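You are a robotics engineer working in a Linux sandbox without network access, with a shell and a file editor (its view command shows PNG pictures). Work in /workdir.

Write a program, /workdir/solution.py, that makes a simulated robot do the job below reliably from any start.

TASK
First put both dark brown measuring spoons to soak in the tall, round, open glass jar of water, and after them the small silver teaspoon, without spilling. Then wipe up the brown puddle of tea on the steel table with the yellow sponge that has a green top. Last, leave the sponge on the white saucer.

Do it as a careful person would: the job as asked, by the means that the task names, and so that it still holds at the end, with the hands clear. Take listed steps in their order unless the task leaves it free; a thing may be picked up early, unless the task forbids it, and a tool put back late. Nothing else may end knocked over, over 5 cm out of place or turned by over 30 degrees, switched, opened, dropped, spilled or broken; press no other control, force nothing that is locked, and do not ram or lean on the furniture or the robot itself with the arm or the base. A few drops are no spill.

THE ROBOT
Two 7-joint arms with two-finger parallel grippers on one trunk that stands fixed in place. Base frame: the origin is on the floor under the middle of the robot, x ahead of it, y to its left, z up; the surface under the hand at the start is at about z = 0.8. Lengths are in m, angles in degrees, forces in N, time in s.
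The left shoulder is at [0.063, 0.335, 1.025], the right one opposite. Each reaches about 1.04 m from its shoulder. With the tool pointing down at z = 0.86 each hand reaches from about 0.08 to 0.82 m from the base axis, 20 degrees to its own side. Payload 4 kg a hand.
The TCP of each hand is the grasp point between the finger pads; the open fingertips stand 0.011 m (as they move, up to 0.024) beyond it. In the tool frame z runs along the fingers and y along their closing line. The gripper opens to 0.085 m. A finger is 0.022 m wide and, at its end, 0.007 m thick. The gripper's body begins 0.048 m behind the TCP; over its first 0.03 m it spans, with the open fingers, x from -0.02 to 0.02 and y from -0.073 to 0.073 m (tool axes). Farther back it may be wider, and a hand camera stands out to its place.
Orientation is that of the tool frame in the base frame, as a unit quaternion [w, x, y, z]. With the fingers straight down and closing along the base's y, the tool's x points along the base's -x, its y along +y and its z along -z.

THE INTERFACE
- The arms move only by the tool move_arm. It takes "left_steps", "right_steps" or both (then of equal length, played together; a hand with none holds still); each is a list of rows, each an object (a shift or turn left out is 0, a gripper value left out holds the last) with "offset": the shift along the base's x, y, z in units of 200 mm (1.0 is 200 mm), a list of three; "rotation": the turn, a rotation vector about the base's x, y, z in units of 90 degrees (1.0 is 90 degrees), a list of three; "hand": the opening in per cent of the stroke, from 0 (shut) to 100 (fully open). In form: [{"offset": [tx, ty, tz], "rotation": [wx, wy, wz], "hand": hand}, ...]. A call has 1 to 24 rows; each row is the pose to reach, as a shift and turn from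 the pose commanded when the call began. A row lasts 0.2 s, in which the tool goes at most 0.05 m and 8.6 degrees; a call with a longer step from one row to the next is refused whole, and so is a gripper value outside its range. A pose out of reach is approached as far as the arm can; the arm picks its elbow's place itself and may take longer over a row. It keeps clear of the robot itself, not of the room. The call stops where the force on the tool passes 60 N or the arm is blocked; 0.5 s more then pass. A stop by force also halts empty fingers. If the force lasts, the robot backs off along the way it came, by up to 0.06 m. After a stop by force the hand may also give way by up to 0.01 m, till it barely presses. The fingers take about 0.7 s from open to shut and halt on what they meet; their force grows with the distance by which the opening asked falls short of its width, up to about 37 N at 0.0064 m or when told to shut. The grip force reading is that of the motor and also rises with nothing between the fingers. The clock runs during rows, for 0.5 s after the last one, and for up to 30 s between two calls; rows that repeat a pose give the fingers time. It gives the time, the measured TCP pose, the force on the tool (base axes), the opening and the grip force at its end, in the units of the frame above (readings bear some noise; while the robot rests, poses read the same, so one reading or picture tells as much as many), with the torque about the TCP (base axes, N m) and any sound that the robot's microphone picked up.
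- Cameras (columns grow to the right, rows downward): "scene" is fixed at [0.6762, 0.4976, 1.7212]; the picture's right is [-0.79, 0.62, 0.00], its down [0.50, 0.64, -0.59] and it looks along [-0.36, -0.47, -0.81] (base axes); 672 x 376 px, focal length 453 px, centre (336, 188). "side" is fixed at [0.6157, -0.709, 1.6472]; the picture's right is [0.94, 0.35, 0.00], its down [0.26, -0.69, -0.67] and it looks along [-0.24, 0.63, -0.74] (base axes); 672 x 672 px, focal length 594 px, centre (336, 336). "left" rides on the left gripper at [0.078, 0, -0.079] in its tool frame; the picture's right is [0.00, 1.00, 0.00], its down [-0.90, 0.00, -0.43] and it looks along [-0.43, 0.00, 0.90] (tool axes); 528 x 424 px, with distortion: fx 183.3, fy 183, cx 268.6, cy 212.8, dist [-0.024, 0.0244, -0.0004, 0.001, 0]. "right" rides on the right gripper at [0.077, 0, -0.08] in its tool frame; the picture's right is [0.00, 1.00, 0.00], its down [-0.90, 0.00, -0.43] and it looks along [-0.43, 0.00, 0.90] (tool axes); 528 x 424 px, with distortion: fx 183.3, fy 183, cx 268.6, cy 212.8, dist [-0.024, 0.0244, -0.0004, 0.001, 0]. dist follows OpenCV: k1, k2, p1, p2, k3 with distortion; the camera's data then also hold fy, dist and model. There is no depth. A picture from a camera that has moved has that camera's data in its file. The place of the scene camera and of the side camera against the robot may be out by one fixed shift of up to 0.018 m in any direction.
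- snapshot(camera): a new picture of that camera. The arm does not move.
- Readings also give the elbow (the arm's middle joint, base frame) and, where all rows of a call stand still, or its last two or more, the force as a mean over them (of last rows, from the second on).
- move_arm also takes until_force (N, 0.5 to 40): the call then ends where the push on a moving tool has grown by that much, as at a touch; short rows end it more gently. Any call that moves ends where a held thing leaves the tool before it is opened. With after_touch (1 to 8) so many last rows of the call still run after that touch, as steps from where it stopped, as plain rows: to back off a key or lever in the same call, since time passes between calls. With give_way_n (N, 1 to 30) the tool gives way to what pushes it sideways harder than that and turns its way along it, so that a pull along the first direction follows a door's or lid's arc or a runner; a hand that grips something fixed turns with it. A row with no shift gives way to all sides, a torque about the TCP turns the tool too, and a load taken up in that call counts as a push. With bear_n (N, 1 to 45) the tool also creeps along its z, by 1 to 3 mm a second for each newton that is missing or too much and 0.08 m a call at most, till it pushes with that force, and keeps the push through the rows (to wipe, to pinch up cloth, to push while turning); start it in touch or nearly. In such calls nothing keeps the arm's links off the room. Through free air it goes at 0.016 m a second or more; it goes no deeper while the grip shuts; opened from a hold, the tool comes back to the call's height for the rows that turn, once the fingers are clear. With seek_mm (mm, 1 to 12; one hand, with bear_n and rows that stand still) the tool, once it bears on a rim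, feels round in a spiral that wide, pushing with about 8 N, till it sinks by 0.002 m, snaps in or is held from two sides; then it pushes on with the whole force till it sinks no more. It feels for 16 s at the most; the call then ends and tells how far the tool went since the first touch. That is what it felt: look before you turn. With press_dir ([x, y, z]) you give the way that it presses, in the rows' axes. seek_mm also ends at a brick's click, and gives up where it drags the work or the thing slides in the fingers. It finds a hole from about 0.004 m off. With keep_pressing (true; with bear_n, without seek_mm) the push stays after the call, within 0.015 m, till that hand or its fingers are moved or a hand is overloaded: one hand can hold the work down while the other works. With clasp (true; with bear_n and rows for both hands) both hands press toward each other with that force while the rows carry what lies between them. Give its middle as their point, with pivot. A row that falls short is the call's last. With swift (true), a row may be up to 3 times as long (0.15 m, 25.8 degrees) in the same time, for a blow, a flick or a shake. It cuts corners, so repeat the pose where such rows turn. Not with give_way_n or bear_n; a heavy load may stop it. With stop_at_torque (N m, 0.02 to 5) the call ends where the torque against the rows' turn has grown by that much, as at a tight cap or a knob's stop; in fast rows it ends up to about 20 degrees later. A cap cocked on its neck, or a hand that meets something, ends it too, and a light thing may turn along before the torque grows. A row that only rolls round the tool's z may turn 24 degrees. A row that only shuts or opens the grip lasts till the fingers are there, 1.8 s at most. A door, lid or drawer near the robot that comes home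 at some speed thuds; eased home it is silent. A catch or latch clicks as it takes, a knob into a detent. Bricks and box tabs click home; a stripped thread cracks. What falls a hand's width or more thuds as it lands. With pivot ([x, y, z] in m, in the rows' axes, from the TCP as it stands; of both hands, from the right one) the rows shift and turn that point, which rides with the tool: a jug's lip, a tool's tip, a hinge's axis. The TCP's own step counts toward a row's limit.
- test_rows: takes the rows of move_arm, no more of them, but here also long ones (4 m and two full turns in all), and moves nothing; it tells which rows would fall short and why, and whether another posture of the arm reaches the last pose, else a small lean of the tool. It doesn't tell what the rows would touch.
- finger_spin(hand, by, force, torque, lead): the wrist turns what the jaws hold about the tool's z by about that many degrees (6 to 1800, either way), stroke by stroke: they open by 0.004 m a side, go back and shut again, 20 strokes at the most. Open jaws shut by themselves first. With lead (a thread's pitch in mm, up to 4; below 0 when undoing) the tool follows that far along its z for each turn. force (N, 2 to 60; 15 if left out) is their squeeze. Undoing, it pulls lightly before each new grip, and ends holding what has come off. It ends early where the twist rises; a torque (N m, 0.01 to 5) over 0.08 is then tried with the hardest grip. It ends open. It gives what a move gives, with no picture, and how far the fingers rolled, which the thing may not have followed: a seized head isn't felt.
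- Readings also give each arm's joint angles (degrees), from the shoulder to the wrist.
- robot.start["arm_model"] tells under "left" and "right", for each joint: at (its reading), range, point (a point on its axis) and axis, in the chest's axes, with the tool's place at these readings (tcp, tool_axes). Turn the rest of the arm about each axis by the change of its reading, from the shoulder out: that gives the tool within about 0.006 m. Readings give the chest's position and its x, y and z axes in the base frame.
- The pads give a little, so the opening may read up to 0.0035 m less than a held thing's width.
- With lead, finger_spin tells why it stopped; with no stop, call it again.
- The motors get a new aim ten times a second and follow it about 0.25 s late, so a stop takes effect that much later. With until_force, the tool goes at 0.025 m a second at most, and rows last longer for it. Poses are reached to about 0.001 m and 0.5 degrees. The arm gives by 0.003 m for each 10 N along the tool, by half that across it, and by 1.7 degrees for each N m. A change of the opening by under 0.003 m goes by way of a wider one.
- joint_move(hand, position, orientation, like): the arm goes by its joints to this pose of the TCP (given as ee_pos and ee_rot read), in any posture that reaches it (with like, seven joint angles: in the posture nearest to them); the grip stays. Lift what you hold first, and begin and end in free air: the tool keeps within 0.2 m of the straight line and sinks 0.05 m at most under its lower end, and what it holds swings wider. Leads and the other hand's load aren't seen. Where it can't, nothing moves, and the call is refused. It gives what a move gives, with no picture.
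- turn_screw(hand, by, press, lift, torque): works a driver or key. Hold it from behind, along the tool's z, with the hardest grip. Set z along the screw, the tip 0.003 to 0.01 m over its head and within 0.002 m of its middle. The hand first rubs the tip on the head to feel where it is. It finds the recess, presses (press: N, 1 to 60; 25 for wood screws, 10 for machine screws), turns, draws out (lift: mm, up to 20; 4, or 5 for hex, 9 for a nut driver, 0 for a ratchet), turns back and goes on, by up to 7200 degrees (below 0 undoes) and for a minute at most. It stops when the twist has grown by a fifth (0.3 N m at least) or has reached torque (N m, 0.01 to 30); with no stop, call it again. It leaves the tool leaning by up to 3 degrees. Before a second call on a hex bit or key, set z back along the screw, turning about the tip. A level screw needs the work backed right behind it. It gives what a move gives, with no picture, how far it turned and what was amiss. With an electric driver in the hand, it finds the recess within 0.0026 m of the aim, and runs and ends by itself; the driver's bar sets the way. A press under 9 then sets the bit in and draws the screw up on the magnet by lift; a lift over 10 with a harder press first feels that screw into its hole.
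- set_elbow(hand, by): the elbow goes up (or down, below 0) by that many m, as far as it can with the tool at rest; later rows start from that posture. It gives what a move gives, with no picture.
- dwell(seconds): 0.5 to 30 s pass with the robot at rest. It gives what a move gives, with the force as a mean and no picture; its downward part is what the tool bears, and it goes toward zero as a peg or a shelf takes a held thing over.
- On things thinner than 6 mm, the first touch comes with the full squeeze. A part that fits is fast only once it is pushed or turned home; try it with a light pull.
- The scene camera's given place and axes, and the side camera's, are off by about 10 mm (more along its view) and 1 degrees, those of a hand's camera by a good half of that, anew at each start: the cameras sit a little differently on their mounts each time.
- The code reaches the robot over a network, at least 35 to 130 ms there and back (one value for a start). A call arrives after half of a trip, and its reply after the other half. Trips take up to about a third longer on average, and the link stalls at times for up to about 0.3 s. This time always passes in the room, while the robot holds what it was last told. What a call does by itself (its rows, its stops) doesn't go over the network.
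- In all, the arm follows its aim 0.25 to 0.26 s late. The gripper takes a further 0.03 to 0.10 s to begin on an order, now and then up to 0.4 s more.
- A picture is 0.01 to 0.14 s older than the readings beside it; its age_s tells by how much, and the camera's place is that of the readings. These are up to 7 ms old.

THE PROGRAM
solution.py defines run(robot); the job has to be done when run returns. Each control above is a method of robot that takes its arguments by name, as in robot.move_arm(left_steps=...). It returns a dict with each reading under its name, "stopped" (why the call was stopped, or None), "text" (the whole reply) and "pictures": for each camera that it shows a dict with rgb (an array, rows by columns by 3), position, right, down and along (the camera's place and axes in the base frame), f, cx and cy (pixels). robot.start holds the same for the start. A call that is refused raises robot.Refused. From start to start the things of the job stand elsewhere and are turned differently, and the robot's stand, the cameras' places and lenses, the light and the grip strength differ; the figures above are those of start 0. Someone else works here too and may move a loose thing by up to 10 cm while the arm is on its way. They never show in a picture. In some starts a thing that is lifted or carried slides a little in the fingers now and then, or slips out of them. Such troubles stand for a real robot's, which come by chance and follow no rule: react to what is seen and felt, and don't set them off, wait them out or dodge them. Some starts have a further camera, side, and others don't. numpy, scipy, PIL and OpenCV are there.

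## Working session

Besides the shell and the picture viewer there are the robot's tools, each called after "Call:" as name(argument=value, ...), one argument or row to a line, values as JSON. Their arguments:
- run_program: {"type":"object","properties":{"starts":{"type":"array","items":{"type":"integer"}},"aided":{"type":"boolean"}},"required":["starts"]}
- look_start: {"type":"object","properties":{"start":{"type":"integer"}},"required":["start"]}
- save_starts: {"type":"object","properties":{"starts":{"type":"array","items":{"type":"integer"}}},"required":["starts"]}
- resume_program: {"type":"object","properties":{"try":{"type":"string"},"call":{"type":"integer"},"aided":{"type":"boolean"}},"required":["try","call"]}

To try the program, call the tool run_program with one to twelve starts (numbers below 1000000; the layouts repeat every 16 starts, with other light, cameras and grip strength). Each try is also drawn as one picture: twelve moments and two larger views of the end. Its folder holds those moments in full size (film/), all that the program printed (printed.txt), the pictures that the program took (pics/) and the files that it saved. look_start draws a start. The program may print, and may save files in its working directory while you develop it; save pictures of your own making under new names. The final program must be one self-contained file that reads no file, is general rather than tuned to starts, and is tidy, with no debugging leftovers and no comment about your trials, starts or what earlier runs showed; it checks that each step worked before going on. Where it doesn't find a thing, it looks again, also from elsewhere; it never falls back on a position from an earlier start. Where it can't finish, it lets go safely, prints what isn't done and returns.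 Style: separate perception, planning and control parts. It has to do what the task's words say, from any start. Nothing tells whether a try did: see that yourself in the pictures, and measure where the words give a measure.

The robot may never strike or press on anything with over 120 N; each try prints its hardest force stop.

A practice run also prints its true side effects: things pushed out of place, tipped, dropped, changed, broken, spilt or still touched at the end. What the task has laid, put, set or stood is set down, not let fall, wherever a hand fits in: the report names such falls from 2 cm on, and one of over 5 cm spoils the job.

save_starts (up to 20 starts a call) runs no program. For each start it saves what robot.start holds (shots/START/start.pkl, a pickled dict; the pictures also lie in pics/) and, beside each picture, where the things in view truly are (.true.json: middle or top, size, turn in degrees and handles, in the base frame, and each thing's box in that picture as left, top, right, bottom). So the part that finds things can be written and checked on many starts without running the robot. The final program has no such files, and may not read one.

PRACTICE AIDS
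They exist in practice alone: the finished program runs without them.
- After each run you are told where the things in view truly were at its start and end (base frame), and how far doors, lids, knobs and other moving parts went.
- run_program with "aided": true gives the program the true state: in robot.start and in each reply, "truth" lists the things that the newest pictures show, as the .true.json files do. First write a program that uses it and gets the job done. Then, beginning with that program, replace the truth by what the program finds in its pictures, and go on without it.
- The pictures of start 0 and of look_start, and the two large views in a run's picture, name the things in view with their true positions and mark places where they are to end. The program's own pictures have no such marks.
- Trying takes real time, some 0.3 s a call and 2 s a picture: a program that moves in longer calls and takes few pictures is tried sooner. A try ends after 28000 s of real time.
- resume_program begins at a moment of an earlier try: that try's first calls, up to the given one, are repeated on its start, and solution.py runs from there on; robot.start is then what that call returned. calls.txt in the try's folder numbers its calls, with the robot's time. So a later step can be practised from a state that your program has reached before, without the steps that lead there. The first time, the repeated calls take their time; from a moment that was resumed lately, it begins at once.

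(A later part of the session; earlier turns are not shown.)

View /workdir/v/a.png

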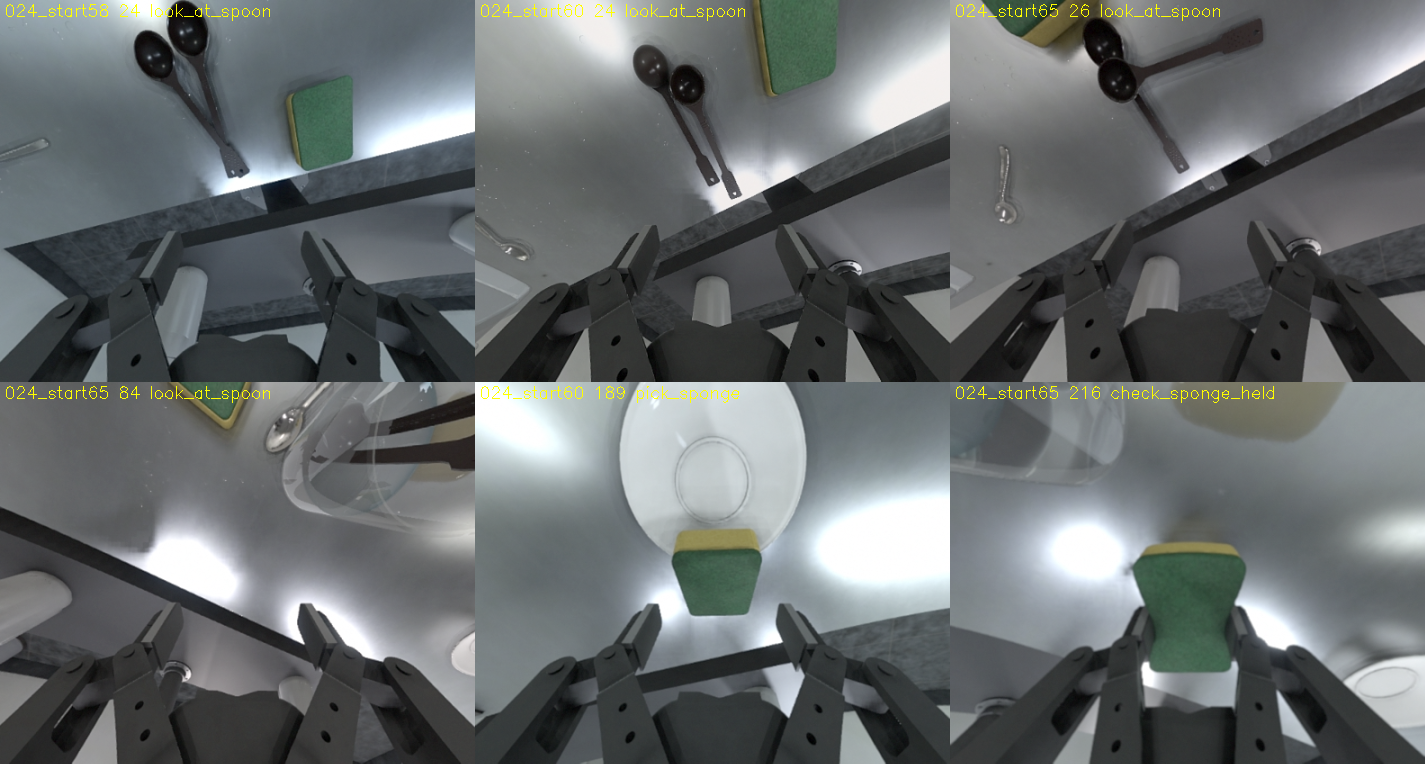

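```bash
cd /workdir; f=runs/024_start65/dbg.txt; n=$(grep -n "TESTDROP sponge" $f | head -1 | cut -d: -f1); sed -n "$((n-3)),\$p" $f | grep -vE "sweep|park|possible|find_jar|wiping" | sed -E "s/truth.*\('spong/truth ('spong/; s/ q\[[^]]*\]//" | uniq | cut -c1-170 | tail -52; echo; f=runs/024_start60/dbg.txt; n=$(grep -n "round the sponge" $f | head -1 | cut -d: -f1); sed -n "$((n-22)),${n}p" $f | grep -v truth | sed -E "s/ q\[[^]]*\]//" | cut -c1-170
```

```text
  1529.5 pick_sponge    r 13   p[0.596, -0.1473, 0.9599] F[-0.4, -0.2, 0.0] w0.0853 g0.1  
  pic 224 right pick_sponge
    truth ('spong', [0.605, -0.074, 0.816], None, None), ('sauce', [0.438, -0.464, 0.81], -74.0, 0)]
    find_sponge Sponge(middle=array([ 0.6052, -0.0736]), angle=np.float64(1.8702460380064523), bottom_z=0.8) (0.5s)
    saucer_grasp Grasp(pose=array([ 0.4401, -0.4643, 0.8383, -60. , 0. , 0. ]), opening=0.085) (0.0s)
    sponge_grasp Grasp(pose=array([ 0.6052, -0.0736, 0.8283, -178.1298, 0. , 0. ]), opening=0.085) (1.8s)
  1536.1 pick_sponge    r 18   p[0.6063, -0.0743, 0.8737] F[0.5, -0.5, -0.5] w0.0853 g0.1  
  pic 225 right pick_sponge
    truth ('spong', [0.605, -0.074, 0.816], None, None), ('sauce', [0.438, -0.464, 0.81], -74.0, 0)]
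    still_there True (0.1s)
  1539.4 pick_sponge    r 12 U p[0.6042, -0.0737, 0.8284] F[0.0, 0.2, 0.1] w0.0853 g0.1  
  1540.5 pick_sponge    r  1   p[0.6048, -0.0734, 0.831] F[-0.2, -0.3, 3.0] w0.049 g6.0  
  1542.1 pick_sponge    r  5   p[0.6061, -0.0735, 0.8691] F[-0.3, 0.0, -1.0] w0.0487 g5.5  
  pic 226 right check_sponge_held
    truth ('spong', [0.607, -0.073, 0.851], None, None), ('sauce', [0.438, -0.464, 0.81], -74.0, 0)]
    sponge_in_fingers True (0.0s)
  1544.7 wipe           r  3   p[0.6095, -0.0779, 0.8624] F[-1.1, -0.5, -1.1] w0.0487 g5.4  
  1548.0 wipe           r 16 U p[0.6098, -0.0769, 0.8331] F[0.6, -0.1, 1.6] w0.0487 g6.1 stopped in row 14 (right hand): the force on the tool changed by as much as was  
  1552.4 wipe           r 19 B p[0.5793, -0.1633, 0.828] F[0.3, -3.0, 5.2] w0.049 g6.9  
  1556.7 wipe           r 19 B p[0.5788, -0.1563, 0.8273] F[-0.4, 2.5, 5.2] w0.049 g6.7  
  1561.2 wipe           r 19 B p[0.6103, -0.0818, 0.8276] F[-1.0, -1.7, 5.0] w0.049 g6.6  
  1563.0 wipe           r  6   p[0.6108, -0.0801, 0.8746] F[-0.3, 0.5, 0.2] w0.0489 g5.3  
  pic 227 right check_sponge_held
    truth ('spong', [0.612, -0.08, 0.857], None, None), ('sauce', [0.438, -0.464, 0.81], -74.0, 0)]
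    sponge_in_fingers True (0.0s)
  1566.8 wipe_up        r 15   p[0.5166, -0.1557, 0.9873] F[-0.5, -0.6, -0.7] w0.0489 g5.0  
  pic 228 right wipe_up
    truth ('spong', [0.516, -0.158, 0.97], None, None), ('sauce', [0.438, -0.464, 0.81], -74.0, 0)]
  1568.8 wipe_up        r  6   p[0.5691, -0.2442, 0.9687] F[0.9, 0.5, 0.3] w0.0489 g5.8  
  pic 229 right wipe_up
    truth ('spong', [0.569, -0.244, 0.951], None, None), ('sauce', [0.438, -0.464, 0.81], -74.0, 0)]
    find_tea_left [] (0.0s)
  1572.3 leave_sponge_o r 13   p[0.4098, -0.5318, 1.0105] F[-0.1, 0.5, -0.9] w0.0489 g5.2  
  pic 230 right leave_sponge_on_saucer
    truth ('spong', [0.408, -0.534, 0.993], None, None), ('sauce', [0.438, -0.464, 0.81], -74.0, 0)]
    find_saucer [ 0.439 -0.4654] (0.3s)
    saucer_grasp Grasp(pose=array([ 0.439 , -0.4654, 0.8383, -135. , 0. , 0. ]), opening=0.085) (0.0s)
  1574.9 leave_sponge_o r  8   p[0.4386, -0.4641, 0.8812] F[-0.1, 0.8, -0.3] w0.0489 g5.2  
  pic 231 right leave_sponge_on_saucer
    truth ('spong', [0.439, -0.463, 0.863], None, None), ('sauce', [0.438, -0.464, 0.81], -74.0, 0)]
    still_there True (0.1s)
  1578.1 set_down       r 12 U p[0.4393, -0.4653, 0.853] F[-0.5, -0.1, -0.6] w0.0489 g5.0  
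  1580.1 set_down       r 12 U p[0.4387, -0.4644, 0.8405] F[0.0, -1.5, 1.9] w0.0489 g5.5 stopped in row 7 (right hand): the force on the tool changed by as much as was a 
  1581.3 set_down       r  3   p[0.4392, -0.4648, 0.842] F[-0.9, 0.0, 1.1] w0.0489 g5.4  
  1582.5 set_down       r  1   p[0.4391, -0.4648, 0.842] F[0.5, 0.0, 0.4] w0.0851 g0.1  
  1584.4 set_down       r  7   p[0.439, -0.4647, 0.9025] F[-0.2, -0.2, 0.1] w0.0851 g0.0  
  1586.1 check_sponge_o r  5   p[0.3737, -0.5229, 0.9589] F[0.7, -0.2, 0.3] w0.0851 g0.0  
  pic 232 right check_sponge_on_saucer
    truth ('spong', [0.439, -0.464, 0.827], None, None), ('sauce', [0.438, -0.464, 0.81], -74.0, 0)]
    find_saucer [ 0.438 -0.4641] (0.3s)
    find_sponge Sponge(middle=array([ 0.4393, -0.4641]), angle=np.float64(45.172742896716564), bottom_z=0.81) (0.5s)
  1588.6 clear_hands    r  5   p[0.3736, -0.5224, 0.9993] F[-0.6, 0.4, 0.4] w0.0851 g0.1  

  1339.4 pick_sponge    r  5   p[0.3531, -0.3322, 0.9603] F[0.1, 1.0, 0.4] w0.085 g0.1  
  pic 186 right pick_sponge
    find_sponge Sponge(middle=array([ 0.4426, -0.359 ]), angle=np.float64(161.06299053492043), bottom_z=0.81) (0.6s)
    saucer_grasp Grasp(pose=array([ 0.5248, -0.3786, 0.8383, -45. , 0. , 0. ]), opening=0.085) (0.0s)
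    sponge_grasp Grasp(pose=array([ 0.4426, -0.359 , 0.8433, -198.937 , 0. , 0. ]), opening=0.085) (0.1s)
  1342.7 pick_sponge    r  5   p[0.4426, -0.3594, 0.8878] F[0.3, -0.4, -0.6] w0.085 g0.0  
  pic 187 right pick_sponge
    still_there False (0.1s)
  1344.4 pick_sponge    r  4   p[0.443, -0.3589, 0.904] F[0.5, -0.1, -0.1] w0.085 g0.1  
  1346.3 pick_sponge    r  5   p[0.3738, -0.3495, 0.9594] F[-0.5, -0.1, -0.2] w0.085 g0.1  
  pic 188 right pick_sponge
    find_sponge Sponge(middle=array([ 0.4391, -0.3575]), angle=np.float64(161.14440922998008), bottom_z=0.81) (0.4s)
    saucer_grasp Grasp(pose=array([ 0.5248, -0.3786, 0.8383, -45. , 0. , 0. ]), opening=0.085) (0.0s)
    sponge_grasp Grasp(pose=array([ 0.4391, -0.3575, 0.8433, -198.8556, 0. , 0. ]), opening=0.085) (0.0s)
  1348.5 pick_sponge    r  5   p[0.4395, -0.3578, 0.8882] F[-0.4, 0.0, 0.1] w0.085 g0.0  
  pic 189 right pick_sponge
    still_there False (0.1s)
  1350.1 pick_sponge    r  4   p[0.4389, -0.3575, 0.9043] F[0.1, -0.3, -0.4] w0.085 g0.1  
SETBACK the fingers don't get round the sponge
```

```bash
cd /workdir && ls && wc -l src/* && cat mk.sh && cat src/a_head.py
```

```text
base.py
close.pkl
dbg.txt
dev.py
ed.py
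fake.py
fake2.py
geo.py
kin.py
lay.py
log.pkl
mk.sh
mkset.py
mkstand.py
mont.py
mounts.pkl
mounts2.pkl
mounts3.pkl
mounts4.pkl
mounts5.pkl
pics
pv.py
runs
sets.pkl
shots
showlog.py
smoke.py
solution.py
src
src_bak1
src_bak2
src_bak3
src_bak4
src_bak5
stand.pkl
start0
sweeps.pkl
t1.py
t10.py
t11.py
t12.py
t13.py
t14.py
t15.py
t16.py
t17.py
t18.py
t19.py
t2.py
t20.py
t21.py
t22.py
t23.py
t24.py
t25.py
t26.py
t27.py
t28.py
t29.py
t3.py
t30.py
t31.py
t32.py
t4.py
t5.py
t6.py
t7.py
t8.py
t9.py
v
   223 src/a_head.py
   147 src/b_kin.py
   553 src/c_see.py
   453 src/d_plan.py
   139 src/e_ctl.py
   400 src/f_job.py
   113 src/x_aided.py
    34 src/x_collect.py
    17 src/x_drop.py
    23 src/x_elbow.py
    29 src/x_grip.py
    12 src/x_resume.py
    36 src/x_slant.py
    71 src/x_spy.py
  2250 total
#!/bin/sh
cd /workdir/src && cat a_head.py b_kin.py c_see.py d_plan.py e_ctl.py f_job.py $1 > ../solution.py && python -c "import ast;ast.parse(open('/workdir/solution.py').read())"
"""Soak three spoons in the jar, wipe up the tea, leave the sponge on the saucer.

Parts: the things, geometry and kinematics, perception, planning, control, the job.
Lengths are in metres and angles in degrees, all in the robot's base frame.
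"""
import contextlib
import copy
import functools
import itertools
from dataclasses import dataclass, field, replace

import cv2
import numpy as np
from scipy import fft, ndimage, optimize
from scipy.spatial import ConvexHull
from scipy.spatial.transform import Rotation

# ======================================================================================
# The things
# ======================================================================================

TABLE_Z = 0.80
JAR_RADIUS, JAR_INNER_RADIUS = 0.05, 0.047
JAR_FLOOR_Z, WATER_Z, JAR_RIM_Z = TABLE_Z + 0.004, TABLE_Z + 0.078, TABLE_Z + 0.164
HANDLES_TOP_Z = TABLE_Z + 0.2
SPONGE_LENGTH, SPONGE_WIDTH, SPONGE_HEIGHT = 0.095, 0.064, 0.03
SAUCER_RADIUS, SAUCER_HEIGHT, SAUCER_BED_Z = 0.075, 0.02, TABLE_Z + 0.01
THINNEST_HANDLE, THICKEST_HANDLE = 0.001, 0.0045


@dataclass(frozen=True)
class SpoonKind:
    """The shape of a lying spoon; handle lists (distance from the end, width, height) along the handle."""
    name: str
    length: float
    handle: tuple
    bowl_length: float
    bowl_width: float
    bowl_height: float
    bowl_depth: float
    grip_at: float
    dark: bool

    @property
    def bowl_at(self):
        return self.length - self.bowl_length / 2

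    def width(self, along):
        return np.interp(along, *np.array(self.handle)[:, [0, 1]].T)

    def height(self, along):
        return np.interp(along, *np.array(self.handle)[:, [0, 2]].T)


MEASURING_SPOON = SpoonKind(
    "measuring spoon", 0.19, ((0, 0.02, 0.002), (0.046, 0.0175, 0.0066), (0.054, 0.0087, 0.0075),
                              (0.136, 0.0087, 0.016), (0.152, 0.015, 0.018)),
    bowl_length=0.04, bowl_width=0.04, bowl_height=0.0195, bowl_depth=0.0195, grip_at=0.024, dark=True)
TEASPOON = SpoonKind(
    "teaspoon", 0.14, ((0, 0.009, 0.001), (0.04, 0.008, 0.0035), (0.07, 0.006, 0.0093),
                       (0.083, 0.0055, 0.0118), (0.094, 0.005, 0.0105)),
    bowl_length=0.045, bowl_width=0.028, bowl_height=0.0103, bowl_depth=0.0103, grip_at=0.056, dark=False)
FACE_DOWN_SPOON = replace(MEASURING_SPOON, handle=tuple((*row[:2], 0.002) for row in MEASURING_SPOON.handle),
                          bowl_height=0.003, bowl_depth=-0.0195)
WAYS_TO_LIE = {MEASURING_SPOON: (MEASURING_SPOON, FACE_DOWN_SPOON), TEASPOON: (TEASPOON,)}


@dataclass(eq=False)
class Spoon:
    """A spoon on the table: its middle and the direction of its bowl."""
    kind: SpoonKind
    middle: np.ndarray
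    angle: float

    @property
    def place(self):
        return np.array([*self.middle, self.angle])

    def point(self, along, height=0.0):
        """A point of its middle line, measured from the end of the handle."""
        return np.array([*(self.middle + (along - self.kind.length / 2) * heading(self.angle)), TABLE_Z + height])

    def moved(self, shift):
        return Spoon(self.kind, self.middle + shift, self.angle)

    def turned(self, by, about):
        return Spoon(self.kind, about + turn(2, by)[:2, :2] @ (self.middle - about), self.angle + by)

    @property
    def end(self):
        return self.point(0, self.kind.height(0))

    @property
    def bowl(self):
        return self.point(self.kind.bowl_at, self.kind.bowl_height)


def of_kind(kind, spoons):
    return [spoon for spoon in spoons if spoon.kind.name == kind.name]


@dataclass
class Hold:
    """A spoon in the fingers; axes and origin take a spoon that lies along x at (0, 0) to the tool frame."""
    kind: SpoonKind
    axes: np.ndarray
    origin: np.ndarray

    @classmethod
    def taken(cls, spoon, pose):
        """The pads turn the handle into line as they shut."""
        to_tool = tool_axes(pose).T
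        spoon = spoon.turned(wrap(pose[3] - spoon.angle, 180), about=(pose[:3] + PINCH @ to_tool)[:2])
        return cls(spoon.kind, to_tool @ turn(2, spoon.angle), to_tool @ ([*spoon.middle, 0] - pose[:3]))

    def slipped(self, pivot, dx, dz=0.0, twist=0.0, dy=0.0):
        turned = turn(1, pivot) @ turn(2, twist)
        return Hold(self.kind, turned @ self.axes, turned @ (self.origin - PINCH) + PINCH + [dx, dy, dz])

    def rolled(self, sign):
        """The same spoon with its handle rolled over, so that it lies flat between the pads."""
        kind = self.kind
        grip = Spoon(kind, np.zeros(2), 0).point(kind.grip_at, kind.height(kind.grip_at))
        slope = bearing([0.02, kind.height(kind.grip_at + 0.01) - kind.height(kind.grip_at - 0.01)])
        axes = self.axes @ turn(0, 90 * sign) @ turn(1, slope)
        return Hold(kind, axes, self.in_tool(grip) - axes @ grip)

    @property
    def on_its_side(self):
        return abs(self.axes[1, 2]) > 0.7

    def in_tool(self, points):
        return points @ self.axes.T + self.origin

    @property
    def end(self):
        return self.in_tool(Spoon(self.kind, np.zeros(2), 0).end)

    @property
    def bowl(self):
        return self.in_tool(Spoon(self.kind, np.zeros(2), 0).bowl)

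    @property
    def angle(self):
        """From the fingers' direction toward the camera's side."""
        x, _, z = self.bowl - self.end
        return np.degrees(np.arctan2(x, z))

    def points(self):
        """Points on the spoon's skin, in the tool frame."""
        kind, lying = self.kind, Spoon(self.kind, np.zeros(2), 0)
        handle = [lying.point(along, kind.height(along)) + [0, side * kind.width(along) / 2, 0]
                  for along in np.arange(0, kind.length - kind.bowl_length, 0.014) for side in (-1, 1)]
        bowl = [lying.bowl + [size * x * kind.bowl_length / 2, size * y * kind.bowl_width / 2, -depth * kind.bowl_depth]
                for size, depth, step in ((1, 0, 30), (0.75, 0.66, 60), (0, 1, 360))
                for x, y in heading(np.arange(0, 360, step))]
        return self.in_tool(np.array(handle + bowl))


@dataclass
class Sponge:
    middle: np.ndarray
    angle: float
    bottom_z: float

    @property
    def raised(self):
        return self.bottom_z > TABLE_Z

    @property
    def place(self):
        return np.array([*self.middle, self.angle])


@dataclass
class Scene:
    """What has been found on the table.

    guesses holds what may be spoons, and standing (bowl, end) of the spoons in the jar, from the jar's axis.
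    puddle holds the map cells of the whole puddle, and tea those that are still wet.
    """
    jar: np.ndarray = None
    spoons: list = field(default_factory=list)
    guesses: list = field(default_factory=list)
    standing: list = field(default_factory=list)
    sponge: Sponge = None
    saucer: np.ndarray = None
    puddle: np.ndarray = None
    tea: np.ndarray = None
    open_ground: list = field(default_factory=list)

    def lying(self, kind):
        return of_kind(kind, self.spoons)

    def update_spoons(self, seen):
        """Each spoon just seen replaces the nearest known one of its kind."""
        for spoon in seen:
            if known := [other for other in self.lying(spoon.kind) if other not in seen]:
                self.spoons.remove(min(known, key=lambda other: distance(other.middle, spoon.middle)))
            self.spoons.append(spoon)
        self.note_open_ground()

    def blocks(self):
        """Each thing with its outline as a rounded segment, and the height of its top."""
        if self.jar is not None:
            yield self.jar, self.jar, self.jar, JAR_RADIUS + 0.005, HANDLES_TOP_Z
        if self.saucer is not None:
            yield self.saucer, self.saucer, self.saucer, SAUCER_RADIUS, TABLE_Z + SAUCER_HEIGHT
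        if self.sponge is not None:
            half = 0.025 * heading(self.sponge.angle)
            yield self.sponge, self.sponge.middle - half, self.sponge.middle + half, 0.035, self.sponge.bottom_z + SPONGE_HEIGHT
        for spoon in self.spoons:
            top = TABLE_Z + abs(spoon.kind.bowl_depth) + 0.005
            yield spoon, spoon.end[:2], spoon.bowl[:2], spoon.kind.width(0) / 2, top
            yield spoon, spoon.bowl[:2], spoon.bowl[:2], spoon.kind.bowl_width / 2, top

    def note_open_ground(self):
        """The table between the things of the job is free; beyond them anything may stand."""
        for _, a, b, radius, _ in self.blocks():
            self.open_ground += [point[:2] for end in (a, b) for point in ring(end, radius + 0.03, TABLE_Z)]
        if self.puddle is not None:
            self.open_ground += [point[:2] for point in ring(self.puddle.mean(0), 0.1, TABLE_Z)]
```

```bash
cd /workdir && cat src/f_job.py
```

```text
# ======================================================================================
# The job
# ======================================================================================

SPOONS_TO_SOAK = {MEASURING_SPOON: 2, TEASPOON: 1}
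WIPING_FORCE = 6.0
ABOVE_SPONGE = -0.28

# Poses (x, y, z, yaw, pitch) from which the hand cameras see the table; the sets are used in turn.
SURVEYS = (
    {"right": ((0.45, -0.22, 1.12, -60, 0), (0.58, -0.10, 1.10, -180, -10), (0.40, -0.36, 1.10, -180, 0)),
     "left": ((0.45, 0.25, 1.12, 60, 0), (0.60, 0.22, 1.10, 180, -10), (0.36, 0.12, 1.10, 180, 0),
              (0.38, 0.42, 1.10, 180, 0))},
    {"right": ((0.55, -0.36, 1.11, -150, 0), (0.56, -0.02, 1.11, -220, 0), (0.34, -0.12, 1.10, -150, 0)),
     "left": ((0.56, 0.42, 1.11, 150, 0), (0.58, 0.08, 1.11, 220, 0), (0.44, 0.18, 1.10, 270, 0),
              (0.32, 0.28, 1.10, 150, 0))},
)


def needed(thing, trouble):
    if thing is None:
        raise Setback(trouble)
    return thing


class Job:
    """The left hand does the spoons and the right hand the sponge. Each step can be run again after a setback."""

    def __init__(self, robot):
        self.robot = robot
        self.left, self.right = self.arms = Arm(robot, "left"), Arm(robot, "right")
        self.scene = Scene()
        self.soaking = {kind.name: 0 for kind in SPOONS_TO_SOAK}
        self.last_load = {}
        self.surveys = itertools.cycle(SURVEYS)
        self.sidesteps = (0.012 * np.append(heading(angle), 0) for angle in itertools.count(0, 137))

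    # ---- Getting about ----

    def space(self, arm, *handled):
        other = self.right if arm is self.left else self.left
        return Space(self.scene, arm.side, other.line, arm.load and arm.load.points, handled)

    def cruise(self, arm):
        return LOW_CRUISE if arm is self.right and arm.load else HIGH_CRUISE

    def go(self, arm, way, opening=None):
        arm.move(needed(way, f"the {arm.side} hand has no free way"), opening=opening)
        if not arm.load and arm.pose[2] > HANDLES_TOP_Z + 0.07:
            arm.straighten()

    def travel(self, arm, goal, *handled, opening=None):
        self.go(arm, self.space(arm, *handled).route(arm.pose, goal, arm.body, self.cruise(arm)), opening)

    def park(self, arm):
        outward = -MIRROR[arm.side]
        goal = np.array([0.45, 0.42 * outward, 1.13, outward * np.clip(outward * arm.pose[3], 60, 270), 0, 0])
        if not arm.is_at(goal, 0.06, 15):
            self.travel(arm, goal)

    def go_to_look(self, arm, targets, spots, liked_yaw=None, opening=None):
        self.go(arm, way_to_look(self.space(arm), arm.pose, arm.body, self.cruise(arm), targets, spots, liked_yaw,
                                 lowest=-0.15 if arm.load else -0.55), opening)

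    def look(self, arm, targets, spots, **options):
        """A view of the targets from near the first good spot, never twice from the very same place."""
        self.go_to_look(arm, targets, spots + next(self.sidesteps), **options)
        return arm.view().down_to(ABOVE_SPONGE) if arm.load else arm.view()

    def look_down_on(self, arm, middle, radius, heights=(0.24, 0.3), **options):
        outward = bearing(middle - shoulder(arm.side)[:2])
        return self.look(arm, ring(middle, radius, TABLE_Z), spots_over(middle, heights, outward), **options)

    def look_from_both_sides(self, arm, targets, heights, **options):
        """Two views, from a little to the left and to the right of the targets."""
        middle = targets[:, :2].mean(0)
        outward = bearing(middle - shoulder(arm.side)[:2])
        return [self.look(arm, targets, spots_over(middle + aside * heading(outward + 90), heights, outward), **options)
                for aside in (0.045, -0.045)]

    # ---- Finding the things ----

    def sweep(self):
        """Views of the whole table, for each arm."""
        views = {arm: [] for arm in self.arms}
        survey = next(self.surveys)
        for arm in (self.right, self.left):
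            for pose in np.pad(survey[arm.side], ((0, 0), (0, 1))):
                with contextlib.suppress(Setback):
                    self.go(arm, self.space(arm).route(arm.pose, pose, hand_points(FULL_OPENING), HIGH_CRUISE), FULL_OPENING)
                    views[arm].append(arm.view())
            self.park(arm)
        return views

    def get_bearings(self):
        """The first look at the table, which also calibrates the hand cameras."""
        first = {arm: View(self.robot.start["pictures"][arm.side], arm.pose, arm.mount) for arm in self.arms}
        calibrations = {arm: Calibration([first[arm], *views]) for arm, views in self.sweep().items()}

        def all_views():
            return [view.with_mount(camera.mount) for camera in calibrations.values() for view in camera.views]

        landmarks = find_landmarks(all_views())
        for arm, camera in calibrations.items():
            camera.refine(landmarks)
            arm.mount = camera.mount
        self.find_things(all_views())

    def find_things(self, views):
        scene = self.scene
        if (jar := find_jar(views, TABLE_GRID, scene.jar)) is not None:
            scene.jar = jar
        if (saucer := find_saucer(views, TABLE_GRID)) is not None:
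            scene.saucer = saucer
        scene.sponge = find_sponge(views, TABLE_GRID, scene.saucer) or scene.sponge
        scene.spoons, scene.guesses = [], scene.spoons
        guesses = []
        for kind in SPOONS_TO_SOAK:
            if count := self.still_to_soak(kind):
                for rank, (sure, spoon) in enumerate(possible_spoons(views, kind, TABLE_GRID, count, scene)[:count + 2]):
                    (scene.spoons if sure >= 1 and rank < count else guesses).append(spoon)
        scene.guesses = guesses
        if scene.puddle is None:
            scene.puddle = scene.tea = find_puddle(views, scene.sponge)
        scene.note_open_ground()

    def look_into_jar(self):
        """Two views from over the jar, which tell where it is and how the measuring spoons stand in it."""
        scene, jar = self.scene, needed(self.scene.jar, "the jar is not found")
        targets = np.vstack([ring(jar, JAR_RADIUS, TABLE_Z), [[*jar, JAR_RIM_Z]]])
        views = self.look_from_both_sides(self.left, targets, (0.37, 0.41), liked_yaw=180)
        scene.jar = needed(find_jar(views, grid_round(jar, 0.17), jar), "the jar is not where it was")
        scene.standing = find_standing(views, scene.jar)
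        return views

    # ---- The spoons ----

    def still_to_soak(self, kind):
        return SPOONS_TO_SOAK[kind] - self.soaking[kind.name]

    def soak_spoons(self):
        """Sees to it that all spoons soak in the jar, one kind after the other."""
        needed(self.scene.jar, "the jar is not found")
        if self.last_load:
            self.look_into_jar()
        for kind in SPOONS_TO_SOAK:
            while self.still_to_soak(kind):
                if spoon := self.look_for_spoon(kind):
                    self.dip_spoon(self.pick_spoon(kind, spoon))
                elif not self.fell_into_jar(kind):
                    raise Setback(f"no {kind.name} is found")
                self.soaking[kind.name] += 1
                self.check_spoons_soak()

    def fell_into_jar(self, kind):
        """For a spoon that is not found on the table. Silver hardly shows in the jar, so its last place has to tell."""
        if kind.name not in self.last_load:
            return False
        if kind.dark:
            return len(self.scene.standing) > self.soaking[kind.name]
        pose = self.last_load[kind.name].last_pose
        return distance(pose, self.scene.jar) < 0.1 and pose[2] > JAR_RIM_Z - 0.03

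    def check_spoons_soak(self):
        """Each spoon that was put in has to be seen in the jar, or else nowhere round it."""
        scene = self.scene
        self.park(self.right)
        views = self.look_into_jar()
        for kind in SPOONS_TO_SOAK:
            if self.soaking[kind.name] > (len(scene.standing) if kind.dark else 0):
                known = scene.lying(kind)
                seen = find_spoons(views, kind, grid_round(scene.jar, 0.24), len(known) + 1, scene)
                if any(all(distance(spoon.middle, other.middle) > 0.02 for other in known) for spoon in seen):
                    self.soaking[kind.name] -= 1
                    raise Setback(f"a {kind.name} did not stay in the jar")

    def look_for_spoon(self, kind):
        """Looks at the known spoons from left to right, where the hand last had one, and at the guesses."""
        places = sorted(self.scene.lying(kind), key=lambda spoon: -spoon.middle[1])
        if load := self.last_load.get(kind.name):
            places.append(Spoon(kind, load.last_pose[:2], load.last_pose[3] + 180))
        for place in places + of_kind(kind, self.scene.guesses):
            with contextlib.suppress(Setback):
                return self.look_at_spoon(kind, place)
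        return None

    def look_at_spoon(self, kind, spoon):
        """The spoon of this kind that now lies nearest to the given one, seen from close by."""
        views = self.look_from_both_sides(self.left, np.array([spoon.point(0), spoon.point(kind.length)]), (0.24, 0.3),
                                          liked_yaw=(spoon.angle + 180) % 360)
        seen = find_spoons(views, kind, grid_round(spoon.middle, 0.22), self.still_to_soak(kind), self.scene)
        self.scene.update_spoons(seen)
        return needed(best_of((-distance(other.middle, spoon.middle), other) for other in seen),
                      f"the {kind.name} is not where it was")

    def pick_spoon(self, kind, spoon):
        arm = self.left
        for _ in range(4):
            grasp = spoon_grasp(self.space(arm, spoon), spoon)
            if grasp is None:
                spoon = self.move_into_the_open(spoon)
            elif (self.straddle(spoon, grasp)
                  and still_there(arm.view().down_to(0.28), SPOON_OUTLINES[spoon.kind], spoon.place, 0.004)):
                return self.pinch(spoon, grasp)
            else:
                arm.rise(0.05)
            spoon = self.look_at_spoon(kind, spoon)
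        raise Setback(f"the fingers don't get round the {kind.name}")

    def move_into_the_open(self, spoon):
        arm, trouble = self.left, f"the hand can't get at the {spoon.kind.name}"
        grasp, shift = needed(plan_shift(self.space(arm, spoon), spoon), trouble)
        if not self.straddle(spoon, grasp):
            raise Setback(trouble)
        self.pinch(spoon, grasp)
        self.travel(arm, grasp.moved(shift).above(0.05))
        self.set_down(arm, grasp.moved(shift))
        self.scene.spoons.append(spoon.moved(shift))
        return self.scene.spoons[-1]

    def straddle(self, spoon, grasp):
        """Brings the fingertips down to the table on both sides of the handle; False if they land on something."""
        arm = self.left
        self.travel(arm, grasp.above(0.04), spoon, opening=grasp.opening)
        arm.trim(grasp.above(0.04))
        if not arm.touch(grasp.above(0.005), 0.005):
            arm.touch(grasp.above(-0.005), 0.001)
        return arm.pose[2] < grasp.pose[2] + 0.002

    def pinch(self, spoon, grasp):
        arm, kind = self.left, spoon.kind
        arm.move(shifted(arm.pose, dz=0.0008), step=0.002)
        arm.set_opening(0)
        if not THINNEST_HANDLE < arm.opening < kind.width(kind.grip_at) + 0.004:
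            arm.set_opening(grasp.opening)
            raise Setback(f"the fingers missed the {kind.name}")
        hold = Hold.taken(spoon, grasp.pose)
        arm.load = self.last_load[kind.name] = Load(hold.points(), grasp, arm.pose)
        self.scene.spoons.remove(spoon)
        arm.rise(0.05)
        return hold

    def jar_has_moved(self):
        jar, view = self.scene.jar, self.right.view()
        if still_there(view, WATER_OUTLINE, np.append(jar, 0), 0.004):
            return False
        self.scene.jar = needed(find_jar([view], grid_round(jar, 0.17), jar), "the jar is not where it was")
        return distance(jar, self.scene.jar) > 0.005

    def dip_spoon(self, hold):
        """Lowers the spoon into the jar, bowl first and as far as the hand fits, and lets go there.

        The right camera watches the jar, which the left one can't see meanwhile.
        """
        arm, yaw, blocked = self.left, None, []
        for _ in range(8):
            dip = needed(plan_dip(self.space(arm, self.scene.jar), hold, yaw, blocked), "the spoon has no way into the jar")
            yaw = dip.release[3]
            self.travel(arm, dip.over)
            arm.trim(dip.over)
            self.go_to_look(self.right, ring(self.scene.jar, 0.08, WATER_Z), spots_beside_jar(self.scene.jar, yaw))
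            jar_moved = self.jar_has_moved()
            planned, hold = hold, needed(find_hold(arm.view(), hold, arm.opening), "the spoon is not seen in the fingers")
            arm.load.points = hold.points()
            if jar_moved or np.linalg.norm(hold.bowl - planned.bowl) > 0.003:
                continue
            arm.touch(dip.release, 0.005)
            short = arm.pose[2] - dip.release[2]
            if short > 0.01 and dip.bowl_z + short > WATER_Z - 0.015:
                blocked.append(dip.spot)
            elif not self.jar_has_moved():
                arm.let_go(release_opening(hold))
                return arm.rise(0.08)
            arm.move(dip.over, step=0.015)
        raise Setback("the spoon does not go down into the jar")

    # ---- The sponge ----

    def pick_sponge(self, tea=None):
        arm, scene = self.right, self.scene
        self.park(self.left)
        sponge = needed(scene.sponge, "the sponge is not found")
        for _ in range(3):
            view = self.look_down_on(arm, sponge.middle, 0.055, opening=FULL_OPENING)
            sponge = scene.sponge = needed(find_sponge([view], grid_round(sponge.middle, 0.19), scene.saucer),
                                           "the sponge is not where it was")
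            handled = (sponge, scene.saucer) if sponge.raised else (sponge,)
            grasp = needed(sponge_grasp(self.space(arm, *handled), sponge, tea), "the hand can't get at the sponge")
            self.travel(arm, grasp.above(0.045), *handled)
            if (still_there(arm.view().down_to(0.4), SPONGE_OUTLINES[sponge.bottom_z], sponge.place, 0.004)
                    and not arm.touch(grasp.pose, 0.005)):
                arm.set_opening(SPONGE_SQUEEZE)
                arm.load, scene.sponge = Load(sponge_points(), grasp, arm.pose), None
                arm.rise(0.04)
                return self.check_sponge_held()
            arm.move(grasp.above(0.06), step=0.015)
        raise Setback("the fingers don't get round the sponge")

    def check_sponge_held(self):
        if not sponge_in_fingers(self.right.view()):
            raise Setback("the sponge does not sit well in the fingers")

    def wipe_up(self):
        arm, scene = self.right, self.scene
        puddle = needed(scene.puddle, "the puddle is not found")
        if not arm.load:
            self.pick_sponge(scene.tea)
        for _ in range(3):
            self.wipe(needed(wiping_strokes(self.space(arm), scene.tea, arm.pose[3], arm.load.grasp.pose[4]),
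                             "there is no room to wipe"))
            views = self.look_from_both_sides(arm, ring(puddle.mean(0), 0.05, TABLE_Z), (0.25, 0.3))
            scene.tea = find_tea_left(views, puddle)
            if not len(scene.tea):
                return
        raise Setback("tea is still left on the table")

    def wipe(self, strokes):
        arm = self.right
        self.travel(arm, shifted(strokes[0], dz=0.035))
        if not arm.touch(shifted(strokes[0], dz=-0.006), 0.003):
            raise Setback("the sponge did not meet the table")
        arm.move(shifted(strokes[1:], dz=arm.pose[2] - strokes[0, 2]), step=0.01, bear_n=WIPING_FORCE)
        arm.rise(0.05)
        self.check_sponge_held()

    def leave_sponge_on_saucer(self):
        arm, scene = self.right, self.scene
        needed(scene.saucer, "the saucer is not found")
        if not arm.load:
            self.pick_sponge()
        for _ in range(3):
            view = self.look_down_on(arm, scene.saucer, 0.06, heights=(0.27, 0.32))
            scene.saucer = needed(find_saucer([view], grid_round(scene.saucer, 0.2)), "the saucer is not where it was")
            grasp = needed(saucer_grasp(self.space(arm, scene.saucer), arm.pose[3], arm.load.grasp.pose[4]),
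                           "the hand can't get over the saucer")
            self.travel(arm, grasp.above(0.045), scene.saucer)
            if still_there(arm.view().down_to(ABOVE_SPONGE), SAUCER_OUTLINE, np.append(scene.saucer, 0), 0.006):
                self.set_down(arm, grasp)
                return self.check_sponge_on_saucer()
        raise Setback("the saucer is not under the sponge")

    def check_sponge_on_saucer(self):
        scene = self.scene
        views, grid = [self.look_down_on(self.right, scene.saucer, SAUCER_RADIUS)], grid_round(scene.saucer, 0.2)
        scene.saucer = needed(find_saucer(views, grid), "the saucer is not where it was")
        scene.sponge = needed(find_sponge(views, grid, scene.saucer), "the sponge is not seen on the saucer")
        if distance(scene.sponge.middle, scene.saucer) > 0.022:
            raise Setback("the sponge is off the saucer's middle")

    # ---- Setting down, and starting over ----

    def set_down(self, arm, grasp):
        """Lowers what the hand holds till it rests, and only then opens."""
        arm.touch(grasp.above(-0.015), 0.003, force=2.0)
        arm.move(shifted(arm.pose, dz=0.0012), step=0.002)
        arm.let_go(grasp.opening)
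        arm.rise(0.06)

    def clear_hands(self):
        """Puts back what a hand holds, and takes both hands away from the table."""
        for arm in (self.right, self.left):
            with contextlib.suppress(Setback):
                if arm.pose[2] < HANDLES_TOP_Z + 0.1:
                    arm.rise(0.04)
                if arm.load:
                    self.travel(arm, arm.load.grasp.above(0.05))
                    self.set_down(arm, arm.load.grasp)
            for _ in range(2):
                with contextlib.suppress(Setback):
                    self.park(arm)

    def persist(self, step, tries):
        """Runs a step; after a setback it looks the table over and runs it again. True once it has worked.

        A fit or a plan that breaks down on what the pictures show counts as a setback too.
        """
        for attempt in range(tries):
            try:
                if attempt:
                    self.clear_hands()
                    self.find_things([view for views in self.sweep().values() for view in views])
                step()
                return True
            except (Setback, IndexError, ValueError) as setback:
                print(f"Setback: {setback}.")
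        self.clear_hands()
        return False


def run(robot):
    job = Job(robot)
    steps = (("find the things", job.get_bearings, 2),
             ("put all the spoons to soak", job.soak_spoons, 14),
             ("wipe up the tea", job.wipe_up, 7),
             ("leave the sponge on the saucer", job.leave_sponge_on_saucer, 7))
    not_done = [name for name, step, tries in steps if not job.persist(step, tries)]
    job.clear_hands()
    print("Not done: " + "; ".join(not_done) + "." if not_done else "The job is done.")
```

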